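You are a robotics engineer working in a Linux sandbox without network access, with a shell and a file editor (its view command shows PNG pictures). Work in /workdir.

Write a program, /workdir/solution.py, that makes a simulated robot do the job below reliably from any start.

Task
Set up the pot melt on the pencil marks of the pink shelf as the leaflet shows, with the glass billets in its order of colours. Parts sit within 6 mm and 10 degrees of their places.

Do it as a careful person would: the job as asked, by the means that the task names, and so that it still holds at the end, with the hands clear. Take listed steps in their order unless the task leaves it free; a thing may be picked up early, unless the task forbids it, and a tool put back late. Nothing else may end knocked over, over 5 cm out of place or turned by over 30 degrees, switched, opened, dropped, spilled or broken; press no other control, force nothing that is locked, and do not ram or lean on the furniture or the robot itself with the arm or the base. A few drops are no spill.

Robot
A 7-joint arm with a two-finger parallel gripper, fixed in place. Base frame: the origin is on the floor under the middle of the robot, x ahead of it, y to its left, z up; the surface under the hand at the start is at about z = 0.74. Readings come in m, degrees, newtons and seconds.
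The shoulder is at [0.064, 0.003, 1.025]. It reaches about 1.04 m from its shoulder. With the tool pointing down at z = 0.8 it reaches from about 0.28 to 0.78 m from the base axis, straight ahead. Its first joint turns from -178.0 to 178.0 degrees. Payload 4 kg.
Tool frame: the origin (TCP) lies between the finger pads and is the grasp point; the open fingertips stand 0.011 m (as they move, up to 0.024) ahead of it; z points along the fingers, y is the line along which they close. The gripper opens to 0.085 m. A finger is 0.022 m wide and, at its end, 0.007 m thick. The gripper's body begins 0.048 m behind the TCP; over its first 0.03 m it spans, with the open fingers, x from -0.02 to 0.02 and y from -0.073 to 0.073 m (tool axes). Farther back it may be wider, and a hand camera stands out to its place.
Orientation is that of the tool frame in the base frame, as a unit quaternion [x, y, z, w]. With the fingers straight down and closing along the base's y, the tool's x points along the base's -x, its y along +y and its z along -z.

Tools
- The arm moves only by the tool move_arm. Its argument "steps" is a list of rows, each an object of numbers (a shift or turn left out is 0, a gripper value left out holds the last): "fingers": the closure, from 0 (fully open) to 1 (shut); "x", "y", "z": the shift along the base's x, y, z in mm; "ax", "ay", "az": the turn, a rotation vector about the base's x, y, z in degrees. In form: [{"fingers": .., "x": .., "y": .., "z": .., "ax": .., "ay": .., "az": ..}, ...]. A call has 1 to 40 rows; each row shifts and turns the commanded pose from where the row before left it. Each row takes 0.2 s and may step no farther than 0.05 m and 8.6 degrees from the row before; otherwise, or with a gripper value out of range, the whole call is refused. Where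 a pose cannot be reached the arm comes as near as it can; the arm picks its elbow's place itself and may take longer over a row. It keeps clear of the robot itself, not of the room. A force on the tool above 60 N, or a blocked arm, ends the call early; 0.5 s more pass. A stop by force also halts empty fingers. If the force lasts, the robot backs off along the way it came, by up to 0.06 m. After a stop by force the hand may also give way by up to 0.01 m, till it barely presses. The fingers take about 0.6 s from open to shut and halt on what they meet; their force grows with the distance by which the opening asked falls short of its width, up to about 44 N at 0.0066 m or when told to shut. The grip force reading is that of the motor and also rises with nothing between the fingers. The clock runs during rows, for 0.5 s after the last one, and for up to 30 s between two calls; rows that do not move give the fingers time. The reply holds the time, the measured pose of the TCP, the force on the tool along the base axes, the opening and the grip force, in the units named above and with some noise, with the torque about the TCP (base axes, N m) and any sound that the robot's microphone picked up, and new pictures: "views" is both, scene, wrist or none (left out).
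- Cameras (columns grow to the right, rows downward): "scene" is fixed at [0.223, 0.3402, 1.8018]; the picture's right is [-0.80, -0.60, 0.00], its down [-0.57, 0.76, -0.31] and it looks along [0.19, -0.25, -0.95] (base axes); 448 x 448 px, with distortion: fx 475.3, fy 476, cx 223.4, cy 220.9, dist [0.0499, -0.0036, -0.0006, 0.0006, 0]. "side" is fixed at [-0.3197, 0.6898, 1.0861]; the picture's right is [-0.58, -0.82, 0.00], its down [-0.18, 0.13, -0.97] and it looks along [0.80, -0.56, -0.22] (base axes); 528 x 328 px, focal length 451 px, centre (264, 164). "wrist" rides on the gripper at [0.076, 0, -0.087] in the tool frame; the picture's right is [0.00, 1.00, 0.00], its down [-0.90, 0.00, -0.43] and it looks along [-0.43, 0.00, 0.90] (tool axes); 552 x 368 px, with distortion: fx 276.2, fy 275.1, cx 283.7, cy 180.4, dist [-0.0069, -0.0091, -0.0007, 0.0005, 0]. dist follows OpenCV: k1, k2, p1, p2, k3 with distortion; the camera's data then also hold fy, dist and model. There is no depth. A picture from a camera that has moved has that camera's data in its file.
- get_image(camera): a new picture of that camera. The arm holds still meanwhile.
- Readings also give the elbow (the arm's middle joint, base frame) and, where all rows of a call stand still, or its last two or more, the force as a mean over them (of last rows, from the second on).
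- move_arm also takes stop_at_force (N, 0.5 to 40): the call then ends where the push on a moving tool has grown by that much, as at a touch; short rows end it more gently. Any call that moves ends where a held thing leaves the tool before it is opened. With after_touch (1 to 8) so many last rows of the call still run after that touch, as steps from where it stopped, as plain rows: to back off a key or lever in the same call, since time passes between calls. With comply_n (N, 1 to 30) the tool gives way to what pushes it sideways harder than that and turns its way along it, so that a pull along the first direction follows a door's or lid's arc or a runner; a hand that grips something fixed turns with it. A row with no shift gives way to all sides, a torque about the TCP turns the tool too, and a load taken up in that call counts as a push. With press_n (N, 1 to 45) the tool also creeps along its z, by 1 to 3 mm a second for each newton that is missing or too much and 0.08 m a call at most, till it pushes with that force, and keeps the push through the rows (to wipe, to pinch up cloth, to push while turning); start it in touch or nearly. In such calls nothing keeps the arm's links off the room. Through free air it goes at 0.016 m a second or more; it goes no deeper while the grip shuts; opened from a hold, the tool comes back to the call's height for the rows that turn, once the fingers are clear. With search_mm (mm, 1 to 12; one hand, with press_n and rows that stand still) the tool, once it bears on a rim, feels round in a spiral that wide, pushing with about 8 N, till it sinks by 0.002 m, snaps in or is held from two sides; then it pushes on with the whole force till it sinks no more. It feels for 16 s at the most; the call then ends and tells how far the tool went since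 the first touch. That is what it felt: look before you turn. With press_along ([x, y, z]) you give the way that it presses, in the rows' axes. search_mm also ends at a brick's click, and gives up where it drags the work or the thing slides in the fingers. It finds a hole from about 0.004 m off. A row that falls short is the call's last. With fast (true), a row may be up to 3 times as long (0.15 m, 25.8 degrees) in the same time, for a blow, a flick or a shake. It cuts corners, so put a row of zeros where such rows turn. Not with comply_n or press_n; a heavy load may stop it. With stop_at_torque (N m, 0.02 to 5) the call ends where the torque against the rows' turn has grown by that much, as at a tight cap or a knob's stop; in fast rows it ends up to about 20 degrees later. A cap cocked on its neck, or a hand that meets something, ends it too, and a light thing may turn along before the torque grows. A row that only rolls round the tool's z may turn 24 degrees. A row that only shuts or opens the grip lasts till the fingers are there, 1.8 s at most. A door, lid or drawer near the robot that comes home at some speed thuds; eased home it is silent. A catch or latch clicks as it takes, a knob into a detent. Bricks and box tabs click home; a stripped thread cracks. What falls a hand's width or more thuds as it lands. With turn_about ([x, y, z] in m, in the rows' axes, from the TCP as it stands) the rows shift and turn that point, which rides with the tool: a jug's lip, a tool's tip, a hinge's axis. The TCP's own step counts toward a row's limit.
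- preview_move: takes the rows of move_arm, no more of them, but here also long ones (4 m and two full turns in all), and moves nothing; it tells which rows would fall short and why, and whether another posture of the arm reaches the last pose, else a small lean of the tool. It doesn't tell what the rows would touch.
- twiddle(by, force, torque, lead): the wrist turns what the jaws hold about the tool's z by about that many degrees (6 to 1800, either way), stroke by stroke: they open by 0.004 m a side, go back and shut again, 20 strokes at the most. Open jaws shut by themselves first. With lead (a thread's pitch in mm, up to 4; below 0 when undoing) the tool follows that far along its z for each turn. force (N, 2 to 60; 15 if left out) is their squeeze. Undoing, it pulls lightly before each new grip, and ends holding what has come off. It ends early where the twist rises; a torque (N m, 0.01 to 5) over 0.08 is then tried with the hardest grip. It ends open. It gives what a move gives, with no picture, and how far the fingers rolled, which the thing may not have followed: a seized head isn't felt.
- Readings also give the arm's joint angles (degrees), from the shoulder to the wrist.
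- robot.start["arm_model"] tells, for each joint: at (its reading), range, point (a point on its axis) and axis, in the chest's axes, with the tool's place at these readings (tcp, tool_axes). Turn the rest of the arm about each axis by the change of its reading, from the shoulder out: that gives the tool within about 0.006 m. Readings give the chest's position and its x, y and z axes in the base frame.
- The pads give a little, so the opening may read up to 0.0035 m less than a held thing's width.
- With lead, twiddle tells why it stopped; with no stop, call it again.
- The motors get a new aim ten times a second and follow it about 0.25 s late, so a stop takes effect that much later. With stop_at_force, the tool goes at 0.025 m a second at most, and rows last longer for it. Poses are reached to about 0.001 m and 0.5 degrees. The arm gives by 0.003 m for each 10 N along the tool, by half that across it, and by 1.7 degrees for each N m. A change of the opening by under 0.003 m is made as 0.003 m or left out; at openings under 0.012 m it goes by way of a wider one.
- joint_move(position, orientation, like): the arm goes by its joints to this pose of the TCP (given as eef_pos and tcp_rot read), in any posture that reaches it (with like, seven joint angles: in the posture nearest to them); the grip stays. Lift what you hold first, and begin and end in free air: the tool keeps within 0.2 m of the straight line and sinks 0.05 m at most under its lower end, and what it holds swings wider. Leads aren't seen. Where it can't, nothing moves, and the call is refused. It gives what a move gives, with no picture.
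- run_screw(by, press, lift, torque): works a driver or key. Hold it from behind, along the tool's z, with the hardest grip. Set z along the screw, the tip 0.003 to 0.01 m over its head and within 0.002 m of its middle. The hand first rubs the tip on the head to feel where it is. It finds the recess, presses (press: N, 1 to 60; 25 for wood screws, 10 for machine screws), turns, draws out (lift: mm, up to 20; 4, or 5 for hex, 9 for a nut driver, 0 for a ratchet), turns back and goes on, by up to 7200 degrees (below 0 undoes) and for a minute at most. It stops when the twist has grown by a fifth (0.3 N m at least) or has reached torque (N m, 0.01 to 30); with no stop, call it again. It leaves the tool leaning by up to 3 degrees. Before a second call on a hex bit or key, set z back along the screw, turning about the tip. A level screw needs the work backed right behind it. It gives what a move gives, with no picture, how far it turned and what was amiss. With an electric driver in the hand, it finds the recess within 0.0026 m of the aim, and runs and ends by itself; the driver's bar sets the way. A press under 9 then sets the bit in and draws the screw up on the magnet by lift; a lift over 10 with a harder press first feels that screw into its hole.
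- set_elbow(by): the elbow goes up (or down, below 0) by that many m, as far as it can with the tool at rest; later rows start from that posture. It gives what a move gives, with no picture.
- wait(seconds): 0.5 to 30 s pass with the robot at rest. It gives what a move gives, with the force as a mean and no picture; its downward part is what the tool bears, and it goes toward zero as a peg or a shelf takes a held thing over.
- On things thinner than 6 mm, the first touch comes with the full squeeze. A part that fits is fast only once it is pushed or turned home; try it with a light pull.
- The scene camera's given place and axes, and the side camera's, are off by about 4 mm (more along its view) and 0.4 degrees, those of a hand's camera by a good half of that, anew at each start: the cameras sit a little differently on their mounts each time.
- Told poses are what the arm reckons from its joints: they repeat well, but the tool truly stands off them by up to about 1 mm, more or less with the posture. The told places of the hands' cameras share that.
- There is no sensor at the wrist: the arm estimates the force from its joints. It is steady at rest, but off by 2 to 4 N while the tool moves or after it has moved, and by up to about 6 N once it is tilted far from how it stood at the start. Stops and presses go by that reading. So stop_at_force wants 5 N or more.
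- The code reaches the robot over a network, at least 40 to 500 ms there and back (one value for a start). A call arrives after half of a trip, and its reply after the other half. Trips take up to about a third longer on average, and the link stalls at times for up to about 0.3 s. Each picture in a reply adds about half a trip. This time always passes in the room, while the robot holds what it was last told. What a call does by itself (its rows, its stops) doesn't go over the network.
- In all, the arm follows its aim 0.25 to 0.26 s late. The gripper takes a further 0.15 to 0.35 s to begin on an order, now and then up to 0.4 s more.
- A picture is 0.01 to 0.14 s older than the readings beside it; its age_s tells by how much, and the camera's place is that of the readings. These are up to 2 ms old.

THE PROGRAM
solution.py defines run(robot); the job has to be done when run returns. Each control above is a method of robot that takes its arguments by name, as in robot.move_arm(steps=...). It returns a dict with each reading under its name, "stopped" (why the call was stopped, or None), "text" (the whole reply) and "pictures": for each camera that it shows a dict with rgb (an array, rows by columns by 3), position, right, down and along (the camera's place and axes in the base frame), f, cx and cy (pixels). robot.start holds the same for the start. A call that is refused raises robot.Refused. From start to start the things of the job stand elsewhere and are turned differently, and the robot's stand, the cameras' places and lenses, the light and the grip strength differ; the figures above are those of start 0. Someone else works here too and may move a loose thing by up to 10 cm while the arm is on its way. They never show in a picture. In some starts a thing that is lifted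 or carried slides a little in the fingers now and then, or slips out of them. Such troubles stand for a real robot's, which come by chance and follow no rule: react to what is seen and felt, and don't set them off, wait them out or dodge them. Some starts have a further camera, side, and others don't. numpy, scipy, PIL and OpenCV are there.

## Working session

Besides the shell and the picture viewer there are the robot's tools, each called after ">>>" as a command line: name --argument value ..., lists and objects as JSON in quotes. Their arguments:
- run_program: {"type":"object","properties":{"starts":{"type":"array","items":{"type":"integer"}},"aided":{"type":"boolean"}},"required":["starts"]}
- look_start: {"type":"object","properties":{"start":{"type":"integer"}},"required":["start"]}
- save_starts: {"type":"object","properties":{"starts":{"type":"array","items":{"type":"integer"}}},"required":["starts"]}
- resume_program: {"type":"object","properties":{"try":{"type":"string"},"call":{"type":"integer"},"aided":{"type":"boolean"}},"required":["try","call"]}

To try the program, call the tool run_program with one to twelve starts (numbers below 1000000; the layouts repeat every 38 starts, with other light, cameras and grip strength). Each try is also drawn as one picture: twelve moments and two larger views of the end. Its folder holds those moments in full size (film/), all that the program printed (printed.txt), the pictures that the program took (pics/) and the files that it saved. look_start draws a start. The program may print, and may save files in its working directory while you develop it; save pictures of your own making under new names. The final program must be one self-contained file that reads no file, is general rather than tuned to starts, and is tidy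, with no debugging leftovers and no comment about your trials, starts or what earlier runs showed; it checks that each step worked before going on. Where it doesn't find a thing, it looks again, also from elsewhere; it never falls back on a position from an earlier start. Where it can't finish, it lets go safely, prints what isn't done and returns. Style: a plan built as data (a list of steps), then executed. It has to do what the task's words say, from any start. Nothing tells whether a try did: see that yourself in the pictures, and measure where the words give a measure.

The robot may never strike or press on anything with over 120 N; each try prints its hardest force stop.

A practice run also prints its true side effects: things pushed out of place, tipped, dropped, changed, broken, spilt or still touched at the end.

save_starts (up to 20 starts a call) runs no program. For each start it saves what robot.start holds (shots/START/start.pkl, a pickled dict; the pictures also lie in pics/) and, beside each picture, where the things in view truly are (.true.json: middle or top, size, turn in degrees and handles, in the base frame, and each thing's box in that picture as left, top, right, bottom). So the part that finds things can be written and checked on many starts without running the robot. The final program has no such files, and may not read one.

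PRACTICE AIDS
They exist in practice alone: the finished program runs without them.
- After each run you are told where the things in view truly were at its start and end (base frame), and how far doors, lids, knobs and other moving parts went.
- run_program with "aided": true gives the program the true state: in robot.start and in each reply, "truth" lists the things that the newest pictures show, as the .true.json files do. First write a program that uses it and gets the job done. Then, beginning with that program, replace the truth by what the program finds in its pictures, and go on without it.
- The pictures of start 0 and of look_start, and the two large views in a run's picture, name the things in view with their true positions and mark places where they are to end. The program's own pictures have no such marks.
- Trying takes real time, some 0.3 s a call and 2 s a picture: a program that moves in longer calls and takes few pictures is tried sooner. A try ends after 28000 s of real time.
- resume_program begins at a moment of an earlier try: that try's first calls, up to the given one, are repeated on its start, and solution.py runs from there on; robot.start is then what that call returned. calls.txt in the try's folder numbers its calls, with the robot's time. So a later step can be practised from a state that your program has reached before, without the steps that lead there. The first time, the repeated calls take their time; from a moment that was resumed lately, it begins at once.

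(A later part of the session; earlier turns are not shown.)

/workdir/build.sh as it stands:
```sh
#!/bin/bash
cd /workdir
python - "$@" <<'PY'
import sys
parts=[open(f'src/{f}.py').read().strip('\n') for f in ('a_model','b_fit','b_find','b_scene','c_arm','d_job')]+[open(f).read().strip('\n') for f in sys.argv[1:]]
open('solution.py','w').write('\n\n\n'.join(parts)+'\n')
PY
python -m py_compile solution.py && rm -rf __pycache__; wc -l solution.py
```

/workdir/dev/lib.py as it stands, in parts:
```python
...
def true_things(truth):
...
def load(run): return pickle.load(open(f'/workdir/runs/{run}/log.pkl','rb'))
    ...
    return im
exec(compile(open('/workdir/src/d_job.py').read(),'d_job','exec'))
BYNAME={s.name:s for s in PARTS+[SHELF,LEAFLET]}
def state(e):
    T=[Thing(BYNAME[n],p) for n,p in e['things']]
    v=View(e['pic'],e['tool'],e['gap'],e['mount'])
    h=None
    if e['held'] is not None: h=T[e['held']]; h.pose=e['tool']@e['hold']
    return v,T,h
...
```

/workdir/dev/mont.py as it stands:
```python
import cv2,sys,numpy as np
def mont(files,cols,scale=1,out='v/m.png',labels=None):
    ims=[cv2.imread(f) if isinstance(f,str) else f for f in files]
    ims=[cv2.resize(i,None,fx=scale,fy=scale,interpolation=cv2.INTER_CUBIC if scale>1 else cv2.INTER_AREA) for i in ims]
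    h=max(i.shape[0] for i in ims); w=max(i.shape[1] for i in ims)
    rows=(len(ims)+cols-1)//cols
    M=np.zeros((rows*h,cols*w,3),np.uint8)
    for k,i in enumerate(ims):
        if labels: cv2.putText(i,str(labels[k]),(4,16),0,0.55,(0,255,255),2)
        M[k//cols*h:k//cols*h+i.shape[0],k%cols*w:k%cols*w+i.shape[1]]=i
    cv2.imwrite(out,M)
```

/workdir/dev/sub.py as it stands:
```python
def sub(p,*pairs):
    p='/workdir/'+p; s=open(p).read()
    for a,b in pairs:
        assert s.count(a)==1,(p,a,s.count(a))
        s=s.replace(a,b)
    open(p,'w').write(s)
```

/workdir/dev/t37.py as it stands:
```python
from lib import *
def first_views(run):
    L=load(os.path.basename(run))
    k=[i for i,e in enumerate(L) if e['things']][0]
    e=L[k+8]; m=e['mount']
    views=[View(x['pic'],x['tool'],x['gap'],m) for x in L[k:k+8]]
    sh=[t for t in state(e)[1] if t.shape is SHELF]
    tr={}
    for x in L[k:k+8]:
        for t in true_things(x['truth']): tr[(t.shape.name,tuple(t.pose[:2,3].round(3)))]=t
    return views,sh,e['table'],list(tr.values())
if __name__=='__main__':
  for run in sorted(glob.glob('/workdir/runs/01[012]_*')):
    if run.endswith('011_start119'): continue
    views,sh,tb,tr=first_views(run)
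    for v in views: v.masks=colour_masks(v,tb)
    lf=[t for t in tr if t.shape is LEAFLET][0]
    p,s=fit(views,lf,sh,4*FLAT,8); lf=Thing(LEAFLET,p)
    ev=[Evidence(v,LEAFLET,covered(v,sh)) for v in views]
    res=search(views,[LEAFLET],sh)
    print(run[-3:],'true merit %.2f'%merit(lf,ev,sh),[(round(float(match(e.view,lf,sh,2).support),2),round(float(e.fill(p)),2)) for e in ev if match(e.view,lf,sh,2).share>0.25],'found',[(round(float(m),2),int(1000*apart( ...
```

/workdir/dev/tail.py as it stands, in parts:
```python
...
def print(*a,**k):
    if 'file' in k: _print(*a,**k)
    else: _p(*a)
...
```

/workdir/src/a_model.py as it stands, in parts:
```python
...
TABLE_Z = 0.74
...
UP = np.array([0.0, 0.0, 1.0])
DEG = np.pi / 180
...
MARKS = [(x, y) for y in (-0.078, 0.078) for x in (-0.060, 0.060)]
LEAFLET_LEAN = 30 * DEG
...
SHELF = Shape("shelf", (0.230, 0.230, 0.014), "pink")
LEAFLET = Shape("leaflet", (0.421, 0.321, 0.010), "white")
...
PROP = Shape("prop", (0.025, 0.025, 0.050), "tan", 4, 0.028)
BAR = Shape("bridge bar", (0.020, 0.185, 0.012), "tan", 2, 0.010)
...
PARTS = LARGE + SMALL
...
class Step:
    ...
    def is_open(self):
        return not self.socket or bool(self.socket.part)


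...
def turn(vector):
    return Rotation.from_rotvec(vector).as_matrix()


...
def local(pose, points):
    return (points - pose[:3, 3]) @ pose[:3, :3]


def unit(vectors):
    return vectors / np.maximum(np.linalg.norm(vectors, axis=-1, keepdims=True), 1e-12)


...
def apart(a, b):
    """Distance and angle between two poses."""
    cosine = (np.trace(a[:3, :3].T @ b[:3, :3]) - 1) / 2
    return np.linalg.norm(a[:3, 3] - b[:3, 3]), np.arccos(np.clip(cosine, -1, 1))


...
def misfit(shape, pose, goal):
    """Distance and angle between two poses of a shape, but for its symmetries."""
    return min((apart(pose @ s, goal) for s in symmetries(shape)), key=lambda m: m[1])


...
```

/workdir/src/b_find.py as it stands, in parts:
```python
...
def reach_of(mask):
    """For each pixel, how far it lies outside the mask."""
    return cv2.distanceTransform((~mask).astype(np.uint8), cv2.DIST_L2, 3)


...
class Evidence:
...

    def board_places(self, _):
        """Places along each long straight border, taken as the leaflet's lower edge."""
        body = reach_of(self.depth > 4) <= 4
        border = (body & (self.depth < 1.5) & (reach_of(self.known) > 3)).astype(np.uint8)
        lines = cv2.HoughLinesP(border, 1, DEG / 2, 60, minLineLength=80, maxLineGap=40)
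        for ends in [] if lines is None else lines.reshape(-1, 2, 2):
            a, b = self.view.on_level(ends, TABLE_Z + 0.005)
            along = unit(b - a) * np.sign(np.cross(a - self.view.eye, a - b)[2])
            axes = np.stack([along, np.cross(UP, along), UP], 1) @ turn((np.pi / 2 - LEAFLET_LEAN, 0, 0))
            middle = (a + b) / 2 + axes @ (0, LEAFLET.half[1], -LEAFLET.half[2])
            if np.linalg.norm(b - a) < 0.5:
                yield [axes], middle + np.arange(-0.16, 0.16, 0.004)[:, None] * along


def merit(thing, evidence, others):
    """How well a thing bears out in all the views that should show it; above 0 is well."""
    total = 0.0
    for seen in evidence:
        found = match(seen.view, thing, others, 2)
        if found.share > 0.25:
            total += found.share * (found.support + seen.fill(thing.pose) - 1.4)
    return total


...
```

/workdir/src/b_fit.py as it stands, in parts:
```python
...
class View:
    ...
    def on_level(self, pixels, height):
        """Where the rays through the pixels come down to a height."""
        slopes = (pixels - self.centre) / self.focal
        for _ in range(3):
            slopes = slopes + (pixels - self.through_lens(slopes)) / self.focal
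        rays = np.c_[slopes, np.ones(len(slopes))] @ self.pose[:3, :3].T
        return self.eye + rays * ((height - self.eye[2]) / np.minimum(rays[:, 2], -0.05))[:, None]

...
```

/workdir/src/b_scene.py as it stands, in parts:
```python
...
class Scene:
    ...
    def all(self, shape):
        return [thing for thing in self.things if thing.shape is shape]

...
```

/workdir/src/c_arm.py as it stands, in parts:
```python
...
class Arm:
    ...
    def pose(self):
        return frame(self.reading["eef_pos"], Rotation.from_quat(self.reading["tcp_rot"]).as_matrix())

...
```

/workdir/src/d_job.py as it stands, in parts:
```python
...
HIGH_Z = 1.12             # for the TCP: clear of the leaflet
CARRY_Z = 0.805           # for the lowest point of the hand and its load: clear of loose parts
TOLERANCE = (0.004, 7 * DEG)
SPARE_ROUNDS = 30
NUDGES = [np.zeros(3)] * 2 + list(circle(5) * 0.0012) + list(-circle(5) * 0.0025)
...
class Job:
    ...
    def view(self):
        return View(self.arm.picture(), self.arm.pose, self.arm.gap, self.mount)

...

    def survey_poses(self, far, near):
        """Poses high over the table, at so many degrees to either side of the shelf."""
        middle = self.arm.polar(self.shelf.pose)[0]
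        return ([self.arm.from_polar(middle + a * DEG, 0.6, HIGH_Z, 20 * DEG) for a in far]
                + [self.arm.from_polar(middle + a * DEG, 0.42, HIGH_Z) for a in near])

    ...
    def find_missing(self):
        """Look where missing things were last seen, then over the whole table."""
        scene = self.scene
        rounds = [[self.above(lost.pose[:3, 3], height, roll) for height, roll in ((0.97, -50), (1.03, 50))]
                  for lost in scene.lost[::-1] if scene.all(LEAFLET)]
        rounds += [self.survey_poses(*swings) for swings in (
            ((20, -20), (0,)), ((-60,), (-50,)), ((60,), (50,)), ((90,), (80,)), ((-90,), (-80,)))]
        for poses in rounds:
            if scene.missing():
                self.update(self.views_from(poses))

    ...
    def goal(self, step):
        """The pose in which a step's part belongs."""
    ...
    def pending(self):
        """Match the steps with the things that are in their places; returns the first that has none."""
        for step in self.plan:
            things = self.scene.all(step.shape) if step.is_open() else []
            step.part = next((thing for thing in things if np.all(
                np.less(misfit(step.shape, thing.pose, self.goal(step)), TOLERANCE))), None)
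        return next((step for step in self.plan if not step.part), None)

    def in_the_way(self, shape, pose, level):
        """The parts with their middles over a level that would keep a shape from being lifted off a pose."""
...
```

View /workdir/v/a.png

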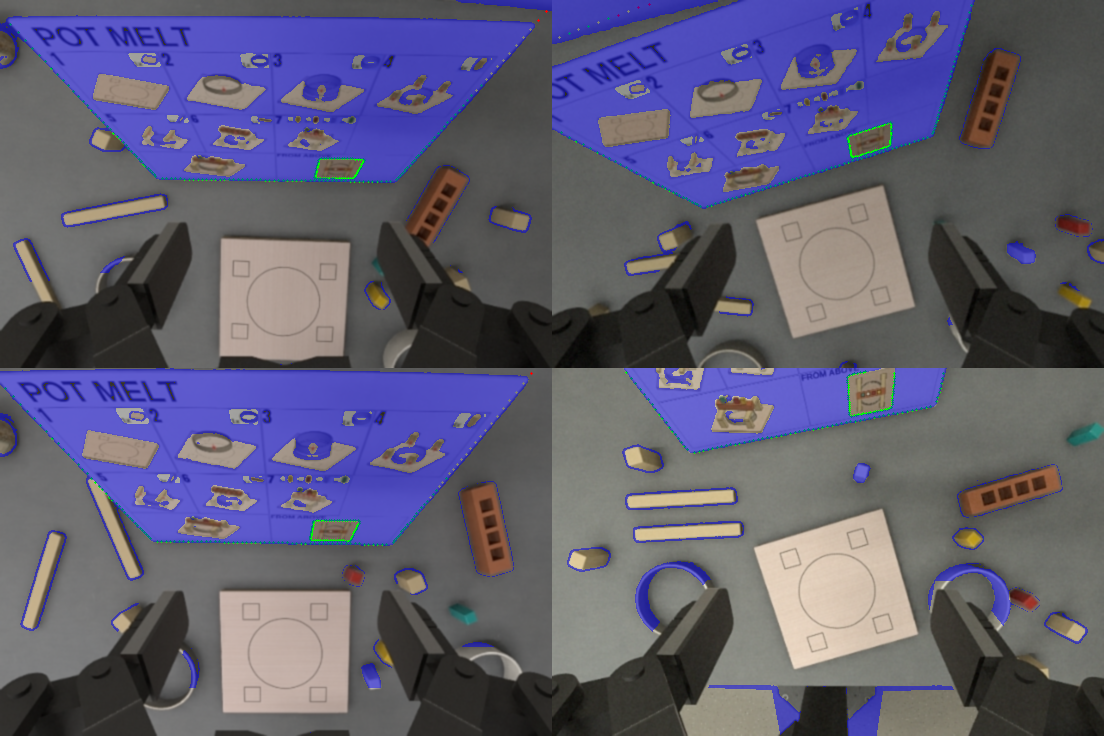

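```bash
cd /workdir/dev && python - <<'PY'
s=open('/workdir/src/b_find.py').read()
a=s.index("    def board_places(self, _):"); b=s.index("def merit(")
s=s[:a]+'''    def board_places(self, _):
        """Each long side of a patch, taken as the leaflet's lower edge with one of its two corners."""
        def outlines(mask):
            return cv2.findContours(mask.astype(np.uint8), cv2.RETR_EXTERNAL, cv2.CHAIN_APPROX_NONE)[0]

        filled = cv2.drawContours(np.zeros_like(self.view.hand), outlines(self.mask), -1, 1, cv2.FILLED)
        for outline in outlines(reach_of(reach_of(filled == 0) > 4) <= 4):
            corners = self.view.on_level(cv2.approxPolyDP(outline, 3, True)[:, 0], TABLE_Z + 0.005)
            for a, b in zip(corners, np.roll(corners, -1, axis=0)):
                if 0.1 < np.linalg.norm(b - a) < 0.6 and np.cross(a - self.view.eye, a - b)[2] > 0:
                    along = unit(b - a)
                    axes = np.stack([along, np.cross(UP, along), UP], 1) @ turn((np.pi / 2 - LEAFLET_LEAN, 0, 0))
                    for corner, side in ((a, 1), (b, -1)):
                        yield [axes], (corner + axes @ (LEAFLET.half * (side, 1, -1)))[None]


'''+s[b:]
open('/workdir/src/b_find.py','w').write(s)
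PY
sed -i "s/'found',.*/'right',sum(apart(t.pose,p)[0]<0.003 for m,t in res),'of',len(res),'best wrong',max([round(float(m),2) for m,t in res if apart(t.pose,p)[0]>0.003]+[-9]))/; s/,\[(round(float(match.*>0.25\],/,/" t37.py; python t37.py
```

```text
103 true merit 1.01 right 4 of 62 best wrong 0.0
104 true merit 0.51 right 4 of 71 best wrong 0.0
105 true merit 0.59 right 4 of 64 best wrong 0.0
106 true merit 0.58 right 2 of 59 best wrong 0.11
107 true merit 0.88 right 3 of 59 best wrong 0.0
108 true merit 0.54 right 4 of 62 best wrong 0.0
109 true merit 0.70 right 3 of 65 best wrong 0.1
110 true merit 0.90 right 3 of 63 best wrong 0.0
111 true merit 0.49 right 4 of 59 best wrong 0.0
112 true merit 0.67 right 3 of 60 best wrong 0.0
113 true merit 0.75 right 2 of 63 best wrong 0.0
114 true merit 0.61 right 5 of 55 best wrong 0.04
115 true merit 0.88 right 3 of 46 best wrong 0.0
116 true merit 0.25 right 3 of 64 best wrong 0.0
117 true merit 0.63 right 4 of 52 best wrong 0.12
118 true merit 0.58 right 4 of 57 best wrong 0.0
120 true merit 0.84 right 3 of 66 best wrong 0.05
121 true merit 0.57 right 6 of 67 best wrong 0.0
122 true merit 0.58 right 6 of 75 best wrong 0.0
114 true merit 0.62 right 5 of 61 best wrong 0.06
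119 true merit 0.59 right 4 of 57 best wrong 0.0
123 true merit 0.63 right 5 of 52 best wrong 0.0
124 true merit 0.98 right 4 of 62 best wrong 0.07
125 true merit 0.69 right 4 of 57 best wrong 0.0
126 true merit 0.73 right 4 of 64 best wrong 0.0
127 true merit 0.49 right 3 of 56 best wrong 0.0
128 true merit 0.80 right 4 of 64 best wrong 0.0
129 true merit 0.43 right 4 of 59 best wrong 0.0
130 true merit 0.38 right 3 of 59 best wrong 0.0
131 true merit 0.27 right 4 of 70 best wrong 0.0
132 true merit 0.59 right 1 of 65 best wrong 0.0
```

```bash
cd /workdir && grep -A4 'pick crucible' runs/011_start117/dev.txt runs/011_start121/dev.txt runs/012_start114/dev.txt runs/012_start123/dev.txt | cut -d/ -f2- | cut -c1-150; grep mount runs/011_start117/dev.txt; cd dev; cat > t39.py <<'EOF'
from lib import *
from judge import *
rows={}
for run in sorted(glob.glob('/workdir/runs/01[012]_*')):
    L=load(os.path.basename(run)); tr=max((e['truth'] for e in L[-2:]),key=len)
    T=true_things(tr); E=state(L[-1])[1]
    if len(E)<15: continue
    sh=[t for t in T if t.shape is SHELF][0]; es=[t for t in E if t.shape is SHELF][0]
    rows.setdefault('shelf est err',[]).append(np.r_[(es.pose[:2,3]-sh.pose[:2,3])*1000,0,0])
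    for t in T:
        if t.shape not in PARTS: continue
        p=local(sh.pose,t.pose[:3,3])[:2]*1000
        places={PROP:np.array(MARKS)*1000,BAR:[(60,0),(-60,0)]}.get(t.shape,[(x,0) for x in (-42,-14,14,42)] if 'billet' in t.shape.name else [(0,0)])
        d=min((p-np.array(q) for q in places),key=np.linalg.norm)
        e=min((x for x in E if x.shape is t.shape),key=lambda x:apart(x.pose,t.pose)[0])
        if np.linalg.norm(d)<10: rows.setdefault(t.shape.name.split()[-1],[]).append(np.r_[d,(e.pose[:2,3]-t.pose[:2,3])@sh.pose[:2,:2]*1000])
for k,v in rows.items():
    v=np.array(v); print(k,len(v),'rms off',np.sqrt((v[:,:2]**2).mean(0)),'max',np.linalg.norm(v[:,:2],axis=1).max().round(1),'| rms est err',np.sqrt((v[:,2:]**2).mean(0)),'max',np.linalg.norm(v[:,2:],axis=1).max().round(1))
EOF
python t39.py
```

```text
011_start117/dev.txt:[297] pick crucible cost 1.2 gap 0.056 lean [15.0, 3.0, 10.0] pic 43
011_start117/dev.txt-[309]    gripped 0.038 err [-0.5, -0.7, 0.0] tilt 0
011_start117/dev.txt-[316]    inhand [-0.3, -0.1, 0.4] [-0.2, 0.0, 0.0] err [0.7, -1.0, -0.3] tilt 0 pic 45
011_start117/dev.txt-[327]    down [-0.1, 0.7, -0.4] [2.9, -2.5, -1.5] stop
011_start117/dev.txt-[330]    result [-1.0, 1.4, 0.0] 0.2 err [0.4, -0.1, 0.0] tilt 0
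--
011_start121/dev.txt:[363] pick crucible cost 0.0 gap 0.056 lean [0.0, 0.0, -69.0] pic 49
011_start121/dev.txt-[378]    gripped 0.0381 err [-0.4, -0.9, 0.0] tilt 0
011_start121/dev.txt-[382]    inhand [-0.4, 0.1, 0.4] [0.0, 0.1, 0.1] err [0.2, 0.2, -0.8] tilt 0 pic 51
011_start121/dev.txt-[393]    down [0.6, 0.4, -0.3] [1.5, 0.4, -0.1] stop
011_start121/dev.txt-[396]    result [1.2, 0.4, -0.0] 0.2 err [0.0, -0.1, -0.0] tilt 0
--
012_start114/dev.txt:[352] pick crucible cost 0.0 gap 0.056 lean [0.0, 0.0, -80.0] pic 44
012_start114/dev.txt-[372]    gripped 0.0381 err [1.2, 0.2, 0.0] tilt 0
012_start114/dev.txt-[377]    inhand [0.5, -0.4, 0.5] [-0.3, 0.1, -0.5] err [-0.1, 0.4, -0.9] tilt 0 pic 46
012_start114/dev.txt-[390]    down [-0.2, 0.1, -0.3] [0.5, 0.4, -2.1] stop
012_start114/dev.txt-[393]    result [0.4, 0.4, -0.0] 0.3 err [-0.1, 1.1, -0.0] tilt 0
--
012_start123/dev.txt:[300] pick crucible cost 0.4 gap 0.056 lean [1.0, 5.0, -106.0] pic 47
012_start123/dev.txt-[314]    gripped 0.038 err [-1.3, 0.1, 0.0] tilt 0
012_start123/dev.txt-[317]    inhand [-0.8, -0.3, 0.9] [-0.2, 0.1, 0.1] err [-1.5, 0.7, -0.6] tilt 0 pic 49
012_start123/dev.txt-[326]    down [-0.4, 0.0, -0.4] [-1.4, 0.7, 0.0] stop
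012_start123/dev.txt-[329]    result [0.1, -0.8, 0.0] 0.3 err [-1.4, -0.3, 0.0] tilt 0
[50] mount [-0.8, 2.8, 3.5] [-0.0, 0.2, 0.2] err [-0.7, -0.6, 0.0] tilt 0
shelf est err 29 rms off [0.71 0.62] max 2.1 | rms est err [0. 0.] max 0.0
ring 29 rms off [0.92 0.93] max 3.2 | rms est err [1.13 0.74] max 3.9
liner 28 rms off [1.21 1.  ] max 3.2 | rms est err [0.77 0.66] max 1.8
prop 116 rms off [0.79 1.19] max 2.8 | rms est err [0.79 0.65] max 2.0
bar 58 rms off [0.67 0.85] max 2.6 | rms est err [0.64 0.78] max 2.0
crucible 29 rms off [1.33 0.81] max 3.6 | rms est err [0.7  0.64] max 1.9
billet 114 rms off [1.59 1.08] max 5.2 | rms est err [21.55 39.6 ] max 481.2
```

```bash
cd /workdir/dev && python - <<'PY'
from sub import sub
sub('src/d_job.py',
("TOLERANCE = (0.004, 7 * DEG)\n","ACCEPT, KEEP, ASKEW = 0.003, 0.0045, 7 * DEG   # how far a part may seem off: when just set, later, in its turn\n"),
("""        for step in self.plan:
            things = self.scene.all(step.shape) if step.is_open() else []
            step.part = next((thing for thing in things if np.all(
                np.less(misfit(step.shape, thing.pose, self.goal(step)), TOLERANCE))), None)
""","""        for step in self.plan:
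            before, step.part = step.part, None
            for thing in self.scene.all(step.shape) if step.is_open() else ():
                off, angle = misfit(step.shape, thing.pose, self.goal(step))
                if off < (KEEP if thing is before or step.socket else ACCEPT) and angle < ASKEW:
                    step.part = thing
"""),
("""    def survey_poses(self, far, near):""","""    def survey_poses(self, far, near, lean=20):"""),
("0.6, HIGH_Z, 20 * DEG) for a in far]","0.6, HIGH_Z, lean * DEG) for a in far]"),
("((20, -20), (0,)), ((-60,)","((20, -20), (0,)), ((10, -10), (), 33), ((-60,)"))
PY
cd ..; ./build.sh dev/tail.py
```

```text
1507 solution.py
```

>>> run_program --starts '[124,133,134,135,136,137,138,139,140,141,142,143]' --aided true

```text
start 124: the program ran to its end; ended at 491 s after 296 calls; force stops 0; side effects: none; picture: runs/013_start124/film.png
truly, at the start (base frame, m): marked melt shelf middle [0.433, 0.025, 0.747], turned -178.0 degrees; steel melt ring middle [0.436, 0.294, 0.752], turned -143.0 degrees; fibre liner middle [0.33, -0.235, 0.759], turned 42.0 degrees; square shelf prop middle [0.261, 0.288, 0.765], turned -12.0 degrees; square shelf prop middle [0.704, 0.335, 0.765], turned -23.0 degrees; square shelf prop middle [0.498, -0.271, 0.765], turned 116.0 degrees; square shelf prop middle [0.615, -0.354, 0.765], turned -9.0 degrees; bridge bar middle [0.425, 0.473, 0.746], turned -65.0 degrees; bridge bar middle [0.58, 0.337, 0.746], turned 15.0 degrees; four-well crucible middle [0.62, -0.223, 0.755], turned 156.0 degrees; teal glass billet middle [0.515, -0.144, 0.764], turned 59.0 degrees; white glass billet middle [0.491, -0.195, 0.764], turned -121.0 degrees; red glass billet middle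 [0.268, -0.073, 0.764], turned -41.0 degrees; yellow glass billet middle [0.462, -0.139, 0.764], turned 58.0 degrees; pot melt leaflet middle [0.75, 0.057, 0.873], turned -87.0 degrees
truly, at the end (base frame, m): marked melt shelf middle [0.433, 0.025, 0.747], turned -178.0 degrees; steel melt ring middle [0.433, 0.026, 0.766], turned -141.0 degrees; fibre liner middle [0.433, 0.026, 0.773], turned 60.0 degrees; square shelf prop middle [0.37, 0.103, 0.779], turned 92.0 degrees; square shelf prop middle [0.491, 0.105, 0.779], turned 92.0 degrees; square shelf prop middle [0.374, -0.054, 0.779], turned -88.0 degrees; square shelf prop middle [0.495, -0.05, 0.779], turned 92.0 degrees; bridge bar middle [0.493, 0.027, 0.81], turned 1.0 degrees; bridge bar middle [0.373, 0.022, 0.81], turned -179.0 degrees; four-well crucible middle [0.434, 0.025, 0.831], turned -178.0 degrees; teal glass billet middle [0.393, 0.023, 0.847], turned 92.0 degrees; white glass billet middle [0.42, 0.024, 0.847], turned -89.0 degrees; red glass billet middle [0.448, 0.026, 0.847], turned 1.0 degrees; yellow glass billet middle [0.475, 0.026, 0.847], turned -178.0 degrees; pot melt leaflet middle [0.75, 0.057, 0.873], turned -87.0 degrees
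RESULT undone []

start 133: the program ran to its end; ended at 565 s after 320 calls; force stops 0; side effects: none; picture: runs/013_start133/film.png
truly, at the start (base frame, m): marked melt shelf middle [0.377, 0.403, 0.747], turned -46.0 degrees; steel melt ring middle [0.124, 0.51, 0.752], turned -51.0 degrees; fibre liner middle [0.46, 0.2, 0.759], turned -39.0 degrees; square shelf prop middle [0.348, 0.62, 0.765], turned -156.0 degrees; square shelf prop middle [-0.025, 0.59, 0.765], turned 68.0 degrees; square shelf prop middle [0.608, 0.033, 0.765], turned -163.0 degrees; square shelf prop middle [0.792, 0.298, 0.765], turned 34.0 degrees; bridge bar middle [0.217, 0.619, 0.746], turned 58.0 degrees; bridge bar middle [0.245, 0.705, 0.746], turned 45.0 degrees; four-well crucible middle [0.599, 0.282, 0.755], turned -20.0 degrees; teal glass billet middle [0.574, 0.437, 0.764], turned -126.0 degrees; white glass billet middle [0.487, 0.504, 0.764], turned -109.0 degrees; red glass billet middle [0.52, 0.116, 0.764], turned 53.0 degrees; yellow glass billet middle [0.685, 0.359, 0.764], turned 81.0 degrees
truly, at the end (base frame, m): marked melt shelf middle [0.377, 0.403, 0.747], turned -46.0 degrees; steel melt ring middle [0.378, 0.404, 0.766], turned -96.0 degrees; fibre liner middle [0.378, 0.404, 0.773], turned 95.0 degrees; square shelf prop middle [0.279, 0.392, 0.779], turned 134.0 degrees; square shelf prop middle [0.391, 0.5, 0.779], turned -46.0 degrees; square shelf prop middle [0.363, 0.306, 0.779], turned -45.0 degrees; square shelf prop middle [0.475, 0.416, 0.779], turned 45.0 degrees; bridge bar middle [0.335, 0.445, 0.81], turned -46.0 degrees; bridge bar middle [0.418, 0.36, 0.81], turned -45.0 degrees; four-well crucible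 middle [0.377, 0.404, 0.831], turned -46.0 degrees; teal glass billet middle [0.348, 0.435, 0.847], turned 44.0 degrees; white glass billet middle [0.368, 0.413, 0.847], turned -46.0 degrees; red glass billet middle [0.388, 0.393, 0.847], turned 45.0 degrees; yellow glass billet middle [0.406, 0.375, 0.847], turned -136.0 degrees; pot melt leaflet middle [0.575, 0.682, 0.873], turned -34.0 degrees
RESULT undone []

start 134: the program ran to its end; ended at 550 s after 317 calls; force stops 0; side effects: none; picture: runs/013_start134/film.png
truly, at the start (base frame, m): marked melt shelf middle [0.524, 0.147, 0.747], turned -78.0 degrees; steel melt ring middle [0.409, 0.393, 0.752], turned 4.0 degrees; fibre liner middle [0.42, -0.074, 0.759], turned 97.0 degrees; square shelf prop middle [0.421, 0.504, 0.765], turned 78.0 degrees; square shelf prop middle [0.653, 0.537, 0.765], turned 159.0 degrees; square shelf prop middle [0.644, -0.223, 0.765], turned 81.0 degrees; square shelf prop middle [0.381, -0.31, 0.765], turned 8.0 degrees; bridge bar middle [0.578, 0.415, 0.746], turned -1.0 degrees; bridge bar middle [0.634, 0.406, 0.746], turned 5.0 degrees; four-well crucible middle [0.629, -0.052, 0.755], turned 11.0 degrees; teal glass billet middle [0.508, -0.23, 0.764], turned -112.0 degrees; white glass billet middle [0.353, -0.247, 0.764], turned -71.0 degrees; red glass billet middle [0.779, -0.131, 0.764], turned 57.0 degrees; yellow glass billet middle [0.396, -0.193, 0.764], turned 174.0 degrees
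truly, at the end (base frame, m): marked melt shelf middle [0.524, 0.147, 0.747], turned -78.0 degrees; steel melt ring middle [0.524, 0.147, 0.766], turned -75.0 degrees; fibre liner middle [0.523, 0.146, 0.773], turned 167.0 degrees; square shelf prop middle [0.437, 0.19, 0.779], turned 102.0 degrees; square shelf prop middle [0.588, 0.222, 0.779], turned -168.0 degrees; square shelf prop middle [0.46, 0.073, 0.779], turned 102.0 degrees; square shelf prop middle [0.613, 0.104, 0.779], turned 102.0 degrees; bridge bar middle [0.512, 0.206, 0.81], turned -79.0 degrees; bridge bar middle [0.537, 0.088, 0.81], turned -78.0 degrees; four-well crucible middle [0.524, 0.148, 0.831], turned 102.0 degrees; teal glass billet middle [0.516, 0.19, 0.847], turned 11.0 degrees; white glass billet middle [0.521, 0.161, 0.847], turned -78.0 degrees; red glass billet middle [0.527, 0.134, 0.847], turned -168.0 degrees; yellow glass billet middle [0.532, 0.107, 0.847], turned -78.0 degrees; pot melt leaflet middle [0.825, 0.164, 0.873], turned -90.0 degrees
RESULT undone []

start 135: the program ran to its end; ended at 470 s after 303 calls; force stops 0; side effects: none; picture: runs/013_start135/film.png
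truly, at the start (base frame, m): marked melt shelf middle [0.388, 0.414, 0.747], turned -42.0 degrees; steel melt ring middle [0.182, 0.527, 0.752], turned -114.0 degrees; fibre liner middle [0.527, 0.151, 0.759], turned -37.0 degrees; square shelf prop middle [0.052, 0.65, 0.765], turned -29.0 degrees; square shelf prop middle [-0.011, 0.632, 0.765], turned -64.0 degrees; square shelf prop middle [0.728, 0.087, 0.765], turned -63.0 degrees; square shelf prop middle [0.618, 0.013, 0.765], turned 44.0 degrees; bridge bar middle [0.219, 0.808, 0.746], turned -44.0 degrees; bridge bar middle [0.351, 0.793, 0.746], turned 168.0 degrees; four-well crucible middle [0.742, 0.197, 0.755], turned -76.0 degrees; teal glass billet middle [0.443, 0.082, 0.764], turned -145.0 degrees; white glass billet middle [0.33, 0.566, 0.764], turned 46.0 degrees; red glass billet middle [0.54, 0.354, 0.764], turned -34.0 degrees; yellow glass billet middle [0.596, 0.353, 0.764], turned -150.0 degrees
truly, at the end (base frame, m): marked melt shelf middle [0.388, 0.414, 0.747], turned -42.0 degrees; steel melt ring middle [0.389, 0.414, 0.766], turned -157.0 degrees; fibre liner middle [0.389, 0.415, 0.773], turned 121.0 degrees; square shelf prop middle [0.29, 0.397, 0.779], turned -132.0 degrees; square shelf prop middle [0.397, 0.514, 0.779], turned -132.0 degrees; square shelf prop middle [0.486, 0.433, 0.779], turned 47.0 degrees; square shelf prop middle [0.38, 0.317, 0.779], turned 138.0 degrees; bridge bar middle [0.431, 0.372, 0.81], turned 137.0 degrees; bridge bar middle [0.344, 0.455, 0.81], turned 137.0 degrees; four-well crucible middle [0.388, 0.413, 0.831], turned -43.0 degrees; teal glass billet middle [0.358, 0.441, 0.847], turned -133.0 degrees; white glass billet middle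 [0.378, 0.422, 0.847], turned 47.0 degrees; red glass billet middle [0.399, 0.404, 0.847], turned -43.0 degrees; yellow glass billet middle [0.417, 0.384, 0.847], turned 137.0 degrees; pot melt leaflet middle [0.608, 0.593, 0.873], turned -44.0 degrees
RESULT undone []

start 136: the program ran to its end; ended at 454 s after 292 calls; force stops 0; side effects: none; picture: runs/013_start136/film.png
truly, at the start (base frame, m): marked melt shelf middle [0.456, -0.008, 0.747], turned -85.0 degrees; steel melt ring middle [0.351, 0.261, 0.752], turned -132.0 degrees; fibre liner middle [0.347, -0.234, 0.759], turned -114.0 degrees; square shelf prop middle [0.637, 0.205, 0.765], turned 95.0 degrees; square shelf prop middle [0.597, 0.266, 0.765], turned -176.0 degrees; square shelf prop middle [0.628, -0.427, 0.765], turned -37.0 degrees; square shelf prop middle [0.535, -0.294, 0.765], turned -24.0 degrees; bridge bar middle [0.508, 0.225, 0.746], turned 178.0 degrees; bridge bar middle [0.612, 0.424, 0.746], turned 99.0 degrees; four-well crucible middle [0.662, -0.287, 0.755], turned 115.0 degrees; teal glass billet middle [0.469, -0.272, 0.764], turned 103.0 degrees; white glass billet middle [0.606, 0.156, 0.764], turned 83.0 degrees; red glass billet middle [0.338, -0.348, 0.764], turned 25.0 degrees; yellow glass billet middle [0.491, -0.368, 0.764], turned -158.0 degrees; pot melt leaflet middle [0.781, 0.068, 0.873], turned -93.0 degrees
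truly, at the end (base frame, m): marked melt shelf middle [0.456, -0.008, 0.747], turned -85.0 degrees; steel melt ring middle [0.456, -0.009, 0.766], turned 143.0 degrees; fibre liner middle [0.455, -0.01, 0.773], turned -58.0 degrees; square shelf prop middle [0.373, 0.044, 0.779], turned 5.0 degrees; square shelf prop middle [0.528, 0.059, 0.779], turned 96.0 degrees; square shelf prop middle [0.541, -0.06, 0.779], turned 6.0 degrees; square shelf prop middle [0.384, -0.076, 0.779], turned 6.0 degrees; bridge bar middle [0.449, 0.051, 0.81], turned 95.0 degrees; bridge bar middle [0.46, -0.069, 0.81], turned 95.0 degrees; four-well crucible middle [0.456, -0.008, 0.831], turned 96.0 degrees; teal glass billet middle [0.452, 0.032, 0.847], turned 95.0 degrees; white glass billet middle [0.455, 0.004, 0.847], turned 95.0 degrees; red glass billet middle [0.458, -0.023, 0.847], turned 5.0 degrees; yellow glass billet middle [0.462, -0.05, 0.847], turned -85.0 degrees; pot melt leaflet middle [0.781, 0.068, 0.873], turned -93.0 degrees
RESULT undone []

start 137: the program ran to its end; ended at 446 s after 265 calls; force stops 0; side effects: none; picture: runs/013_start137/film.png
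truly, at the start (base frame, m): marked melt shelf middle [0.443, -0.007, 0.747], turned -88.0 degrees; steel melt ring middle [0.483, 0.232, 0.752], turned -72.0 degrees; fibre liner middle [0.35, -0.217, 0.759], turned -89.0 degrees; square shelf prop middle [0.566, 0.382, 0.765], turned 87.0 degrees; square shelf prop middle [0.491, 0.375, 0.765], turned 120.0 degrees; square shelf prop middle [0.61, -0.275, 0.765], turned -118.0 degrees; square shelf prop middle [0.541, -0.239, 0.765], turned 103.0 degrees; bridge bar middle [0.635, -0.043, 0.746], turned -179.0 degrees; bridge bar middle [0.314, 0.241, 0.746], turned -13.0 degrees; four-well crucible middle [0.758, -0.305, 0.755], turned 57.0 degrees; teal glass billet middle [0.605, -0.198, 0.764], turned 87.0 degrees; white glass billet middle [0.484, -0.275, 0.764], turned -42.0 degrees; red glass billet middle [0.503, -0.353, 0.764], turned -22.0 degrees; yellow glass billet middle [0.402, -0.313, 0.764], turned -29.0 degrees
truly, at the end (base frame, m): marked melt shelf middle [0.443, -0.007, 0.747], turned -88.0 degrees; steel melt ring middle [0.445, -0.007, 0.766], turned -160.0 degrees; fibre liner middle [0.445, -0.007, 0.773], turned -39.0 degrees; square shelf prop middle [0.525, -0.063, 0.779], turned 2.0 degrees; square shelf prop middle [0.52, 0.057, 0.779], turned 2.0 degrees; square shelf prop middle [0.37, -0.069, 0.779], turned -88.0 degrees; square shelf prop middle [0.364, 0.051, 0.779], turned -178.0 degrees; bridge bar middle [0.441, 0.053, 0.81], turned 93.0 degrees; bridge bar middle [0.445, -0.067, 0.81], turned -87.0 degrees; four-well crucible middle [0.758, -0.305, 0.755], turned 57.0 degrees; teal glass billet middle [0.605, -0.198, 0.764], turned 87.0 degrees; white glass billet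 middle [0.484, -0.275, 0.764], turned -42.0 degrees; red glass billet middle [0.503, -0.353, 0.764], turned -22.0 degrees; yellow glass billet middle [0.402, -0.313, 0.764], turned -29.0 degrees; pot melt leaflet middle [0.796, 0.01, 0.873], turned -95.0 degrees
RESULT undone ['crucible across the bars', 'yellow billet in its well', 'red billet in its well', 'white billet in its well', 'teal billet in its well']

start 138: the program ran to its end; ended at 487 s after 292 calls; force stops 0; side effects: none; picture: runs/013_start138/film.png
truly, at the start (base frame, m): marked melt shelf middle [0.478, 0.366, 0.747], turned 43.0 degrees; steel melt ring middle [0.172, 0.52, 0.752], turned 127.0 degrees; fibre liner middle [0.522, 0.106, 0.759], turned 125.0 degrees; square shelf prop middle [0.244, 0.765, 0.765], turned 11.0 degrees; square shelf prop middle [0.253, 0.372, 0.765], turned -146.0 degrees; square shelf prop middle [0.63, 0.299, 0.765], turned -4.0 degrees; square shelf prop middle [0.766, 0.099, 0.765], turned 131.0 degrees; bridge bar middle [0.312, 0.542, 0.746], turned 50.0 degrees; bridge bar middle [0.379, 0.605, 0.746], turned 53.0 degrees; four-well crucible middle [0.652, 0.209, 0.755], turned 46.0 degrees; teal glass billet middle [0.736, 0.318, 0.764], turned 25.0 degrees; white glass billet middle [0.736, 0.196, 0.764], turned 127.0 degrees; red glass billet middle [0.614, 0.049, 0.764], turned -78.0 degrees; yellow glass billet middle [0.647, 0.122, 0.764], turned -131.0 degrees
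truly, at the end (base frame, m): marked melt shelf middle [0.478, 0.366, 0.747], turned 43.0 degrees; steel melt ring middle [0.478, 0.366, 0.766], turned 170.0 degrees; fibre liner middle [0.479, 0.365, 0.773], turned 7.0 degrees; square shelf prop middle [0.47, 0.465, 0.779], turned 43.0 degrees; square shelf prop middle [0.383, 0.381, 0.779], turned 43.0 degrees; square shelf prop middle [0.489, 0.267, 0.779], turned -47.0 degrees; square shelf prop middle [0.576, 0.35, 0.779], turned 133.0 degrees; bridge bar middle [0.435, 0.325, 0.81], turned -138.0 degrees; bridge bar middle [0.524, 0.407, 0.81], turned -137.0 degrees; four-well crucible middle [0.48, 0.367, 0.831], turned 43.0 degrees; teal glass billet middle [0.449, 0.339, 0.847], turned 42.0 degrees; white glass billet middle [0.469, 0.357, 0.847], turned 133.0 degrees; red glass billet middle [0.49, 0.376, 0.847], turned -138.0 degrees; yellow glass billet middle [0.511, 0.394, 0.847], turned 43.0 degrees; pot melt leaflet middle [0.632, 0.631, 0.873], turned -33.0 degrees
RESULT undone []

start 139: the program ran to its end; ended at 543 s after 311 calls; force stops 0; side effects: none; picture: runs/013_start139/film.png
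truly, at the start (base frame, m): marked melt shelf middle [0.37, -0.074, 0.747], turned -93.0 degrees; steel melt ring middle [0.356, 0.206, 0.752], turned -32.0 degrees; fibre liner middle [0.309, -0.279, 0.759], turned -90.0 degrees; square shelf prop middle [0.416, 0.337, 0.765], turned 44.0 degrees; square shelf prop middle [0.612, 0.257, 0.765], turned 67.0 degrees; square shelf prop middle [0.398, -0.443, 0.765], turned 99.0 degrees; square shelf prop middle [0.523, -0.261, 0.765], turned -35.0 degrees; bridge bar middle [0.558, 0.142, 0.746], turned -55.0 degrees; bridge bar middle [0.609, 0.356, 0.746], turned -95.0 degrees; four-well crucible middle [0.507, -0.528, 0.755], turned -176.0 degrees; teal glass billet middle [0.383, -0.398, 0.764], turned -96.0 degrees; white glass billet middle [0.487, -0.363, 0.764], turned -125.0 degrees; red glass billet middle [0.596, -0.368, 0.764], turned -3.0 degrees; yellow glass billet middle [0.606, 0.041, 0.764], turned -43.0 degrees
truly, at the end (base frame, m): marked melt shelf middle [0.37, -0.074, 0.747], turned -93.0 degrees; steel melt ring middle [0.369, -0.075, 0.766], turned -55.0 degrees; fibre liner middle [0.369, -0.074, 0.773], turned -48.0 degrees; square shelf prop middle [0.446, -0.139, 0.779], turned -93.0 degrees; square shelf prop middle [0.452, -0.018, 0.779], turned -3.0 degrees; square shelf prop middle [0.29, -0.131, 0.779], turned 177.0 degrees; square shelf prop middle [0.296, -0.01, 0.779], turned -3.0 degrees; bridge bar middle [0.373, -0.015, 0.81], turned -93.0 degrees; bridge bar middle [0.368, -0.135, 0.81], turned -93.0 degrees; four-well crucible middle [0.371, -0.075, 0.831], turned 88.0 degrees; teal glass billet middle [0.372, -0.034, 0.847], turned -92.0 degrees; white glass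 billet middle [0.371, -0.062, 0.847], turned -93.0 degrees; red glass billet middle [0.37, -0.09, 0.847], turned -2.0 degrees; yellow glass billet middle [0.37, -0.117, 0.847], turned -3.0 degrees; pot melt leaflet middle [0.776, -0.057, 0.873], turned -84.0 degrees
RESULT undone []

start 140: the program ran to its end; ended at 470 s after 311 calls; force stops 0; side effects: none; picture: runs/013_start140/film.png
truly, at the start (base frame, m): marked melt shelf middle [0.476, 0.004, 0.747], turned -87.0 degrees; steel melt ring middle [0.352, 0.226, 0.752], turned -5.0 degrees; fibre liner middle [0.408, -0.42, 0.759], turned -174.0 degrees; square shelf prop middle [0.294, 0.016, 0.765], turned 112.0 degrees; square shelf prop middle [0.463, 0.216, 0.765], turned 64.0 degrees; square shelf prop middle [0.451, -0.191, 0.765], turned 50.0 degrees; square shelf prop middle [0.668, -0.378, 0.765], turned -116.0 degrees; bridge bar middle [0.43, 0.442, 0.746], turned -52.0 degrees; bridge bar middle [0.561, 0.262, 0.746], turned 15.0 degrees; four-well crucible middle [0.629, -0.217, 0.755], turned -84.0 degrees; teal glass billet middle [0.311, -0.119, 0.764], turned 33.0 degrees; white glass billet middle [0.267, -0.075, 0.764], turned 31.0 degrees; red glass billet middle [0.555, -0.347, 0.764], turned -12.0 degrees; yellow glass billet middle [0.504, -0.363, 0.764], turned -78.0 degrees
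truly, at the end (base frame, m): marked melt shelf middle [0.476, 0.004, 0.747], turned -87.0 degrees; steel melt ring middle [0.477, 0.004, 0.766], turned -94.0 degrees; fibre liner middle [0.477, 0.004, 0.773], turned -60.0 degrees; square shelf prop middle [0.396, 0.06, 0.779], turned -176.0 degrees; square shelf prop middle [0.552, 0.068, 0.779], turned 94.0 degrees; square shelf prop middle [0.403, -0.061, 0.779], turned 94.0 degrees; square shelf prop middle [0.558, -0.052, 0.779], turned -87.0 degrees; bridge bar middle [0.48, -0.056, 0.81], turned -87.0 degrees; bridge bar middle [0.473, 0.064, 0.81], turned -87.0 degrees; four-well crucible middle [0.477, 0.004, 0.831], turned -87.0 degrees; teal glass billet middle [0.474, 0.046, 0.847], turned 4.0 degrees; white glass billet middle [0.476, 0.019, 0.847], turned 3.0 degrees; red glass billet middle [0.478, -0.01, 0.847], turned -86.0 degrees; yellow glass billet middle [0.48, -0.038, 0.847], turned 4.0 degrees; pot melt leaflet middle [0.757, 0.088, 0.873], turned -89.0 degrees
RESULT undone []

start 141: the program ran to its end; ended at 573 s after 287 calls; force stops 0; side effects: none; picture: runs/013_start141/film.png
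truly, at the start (base frame, m): marked melt shelf middle [0.416, 0.308, 0.747], turned 44.0 degrees; steel melt ring middle [0.115, 0.411, 0.752], turned -119.0 degrees; fibre liner middle [0.484, 0.094, 0.759], turned -39.0 degrees; square shelf prop middle [0.156, 0.592, 0.765], turned -5.0 degrees; square shelf prop middle [0.088, 0.609, 0.765], turned -99.0 degrees; square shelf prop middle [0.605, 0.247, 0.765], turned -87.0 degrees; square shelf prop middle [0.329, 0.138, 0.765], turned 28.0 degrees; bridge bar middle [0.27, 0.526, 0.746], turned 52.0 degrees; bridge bar middle [0.36, 0.711, 0.746], turned 167.0 degrees; four-well crucible middle [0.753, 0.219, 0.755], turned -165.0 degrees; teal glass billet middle [0.58, 0.046, 0.764], turned 87.0 degrees; white glass billet middle [0.29, 0.213, 0.764], turned -102.0 degrees; red glass billet middle [0.66, 0.036, 0.764], turned 84.0 degrees; yellow glass billet middle [0.559, -0.062, 0.764], turned 84.0 degrees; pot melt leaflet middle [0.596, 0.523, 0.873], turned -44.0 degrees
truly, at the end (base frame, m): marked melt shelf middle [0.416, 0.308, 0.747], turned 44.0 degrees; steel melt ring middle [0.417, 0.309, 0.766], turned -74.0 degrees; fibre liner middle [0.417, 0.308, 0.773], turned 58.0 degrees; square shelf prop middle [0.32, 0.321, 0.779], turned 135.0 degrees; square shelf prop middle [0.406, 0.406, 0.779], turned 134.0 degrees; square shelf prop middle [0.515, 0.295, 0.779], turned 135.0 degrees; square shelf prop middle [0.429, 0.211, 0.779], turned 45.0 degrees; bridge bar middle [0.374, 0.267, 0.81], turned -136.0 degrees; bridge bar middle [0.46, 0.351, 0.81], turned 44.0 degrees; four-well crucible middle [0.417, 0.309, 0.831], turned -135.0 degrees; teal glass billet middle [0.387, 0.28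, 0.847], turned 45.0 degrees; white glass billet middle [0.406, 0.299, 0.847], turned -45.0 degrees; red glass billet middle [0.426, 0.319, 0.847], turned 44.0 degrees; yellow glass billet middle [0.447, 0.339, 0.847], turned -45.0 degrees; pot melt leaflet middle [0.596, 0.523, 0.873], turned -44.0 degrees
RESULT undone []

start 142: the program ran to its end; ended at 469 s after 309 calls; force stops 0; side effects: none; picture: runs/013_start142/film.png
truly, at the start (base frame, m): marked melt shelf middle [0.299, 0.379, 0.747], turned -136.0 degrees; steel melt ring middle [0.091, 0.51, 0.752], turned 100.0 degrees; fibre liner middle [0.498, 0.239, 0.759], turned 140.0 degrees; square shelf prop middle [0.012, 0.693, 0.765], turned -70.0 degrees; square shelf prop middle [-0.071, 0.553, 0.765], turned 102.0 degrees; square shelf prop middle [0.633, 0.255, 0.765], turned -26.0 degrees; square shelf prop middle [0.537, -0.034, 0.765], turned 75.0 degrees; bridge bar middle [0.16, 0.629, 0.746], turned -134.0 degrees; bridge bar middle [0.246, 0.665, 0.746], turned 52.0 degrees; four-well crucible middle [0.541, 0.052, 0.755], turned -46.0 degrees; teal glass billet middle [0.517, 0.378, 0.764], turned 24.0 degrees; white glass billet middle [0.602, 0.359, 0.764], turned -96.0 degrees; red glass billet middle [0.418, 0.042, 0.764], turned 152.0 degrees; yellow glass billet middle [0.644, 0.07, 0.764], turned -70.0 degrees
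truly, at the end (base frame, m): marked melt shelf middle [0.299, 0.379, 0.747], turned -136.0 degrees; steel melt ring middle [0.299, 0.379, 0.766], turned -26.0 degrees; fibre liner middle [0.299, 0.378, 0.773], turned 84.0 degrees; square shelf prop middle [0.288, 0.476, 0.779], turned -46.0 degrees; square shelf prop middle [0.201, 0.394, 0.779], turned 134.0 degrees; square shelf prop middle [0.397, 0.362, 0.779], turned -47.0 degrees; square shelf prop middle [0.311, 0.282, 0.779], turned 44.0 degrees; bridge bar middle [0.255, 0.337, 0.81], turned -136.0 degrees; bridge bar middle [0.343, 0.419, 0.81], turned 44.0 degrees; four-well crucible middle [0.3, 0.379, 0.831], turned 44.0 degrees; teal glass billet middle [0.331, 0.408, 0.847], turned -46.0 degrees; white glass billet middle [0.31, 0.388, 0.847], turned -47.0 degrees; red glass billet middle [0.29, 0.369, 0.847], turned -136.0 degrees; yellow glass billet middle [0.271, 0.351, 0.847], turned 134.0 degrees; pot melt leaflet middle [0.532, 0.641, 0.873], turned -48.0 degrees
RESULT undone []

start 143: the program ran to its end; ended at 543 s after 310 calls; force stops 0; side effects: none; picture: runs/013_start143/film.png
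truly, at the start (base frame, m): marked melt shelf middle [0.484, 0.401, 0.747], turned -47.0 degrees; steel melt ring middle [0.178, 0.52, 0.752], turned -38.0 degrees; fibre liner middle [0.628, 0.163, 0.759], turned -44.0 degrees; square shelf prop middle [0.31, 0.478, 0.765], turned -108.0 degrees; square shelf prop middle [0.407, 0.546, 0.765], turned 79.0 degrees; square shelf prop middle [0.404, 0.235, 0.765], turned 129.0 degrees; square shelf prop middle [0.712, 0.075, 0.765], turned 147.0 degrees; bridge bar middle [0.284, 0.62, 0.746], turned 22.0 degrees; bridge bar middle [0.348, 0.668, 0.746], turned 51.0 degrees; four-well crucible middle [0.793, 0.304, 0.755], turned -134.0 degrees; teal glass billet middle [0.763, 0.084, 0.764], turned -19.0 degrees; white glass billet middle [0.676, 0.249, 0.764], turned 11.0 degrees; red glass billet middle [0.669, 0.336, 0.764], turned -156.0 degrees; yellow glass billet middle [0.804, 0.159, 0.764], turned -178.0 degrees; pot melt leaflet middle [0.674, 0.643, 0.873], turned -42.0 degrees
truly, at the end (base frame, m): marked melt shelf middle [0.484, 0.401, 0.747], turned -47.0 degrees; steel melt ring middle [0.485, 0.4, 0.766], turned -85.0 degrees; fibre liner middle [0.486, 0.4, 0.773], turned 72.0 degrees; square shelf prop middle [0.387, 0.393, 0.779], turned -47.0 degrees; square shelf prop middle [0.501, 0.498, 0.779], turned 133.0 degrees; square shelf prop middle [0.467, 0.305, 0.779], turned 43.0 degrees; square shelf prop middle [0.583, 0.411, 0.779], turned -138.0 degrees; bridge bar middle [0.444, 0.446, 0.81], turned -47.0 degrees; bridge bar middle [0.525, 0.357, 0.81], turned -48.0 degrees; four-well crucible middle [0.483, 0.403, 0.831], turned -47.0 degrees; teal glass billet middle [0.453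, 0.434, 0.847], turned -47.0 degrees; white glass billet middle [0.474, 0.412, 0.847], turned 43.0 degrees; red glass billet middle [0.493, 0.392, 0.847], turned -137.0 degrees; yellow glass billet middle [0.511, 0.371, 0.847], turned -137.0 degrees; pot melt leaflet middle [0.674, 0.643, 0.873], turned -42.0 degrees
RESULT undone []
```

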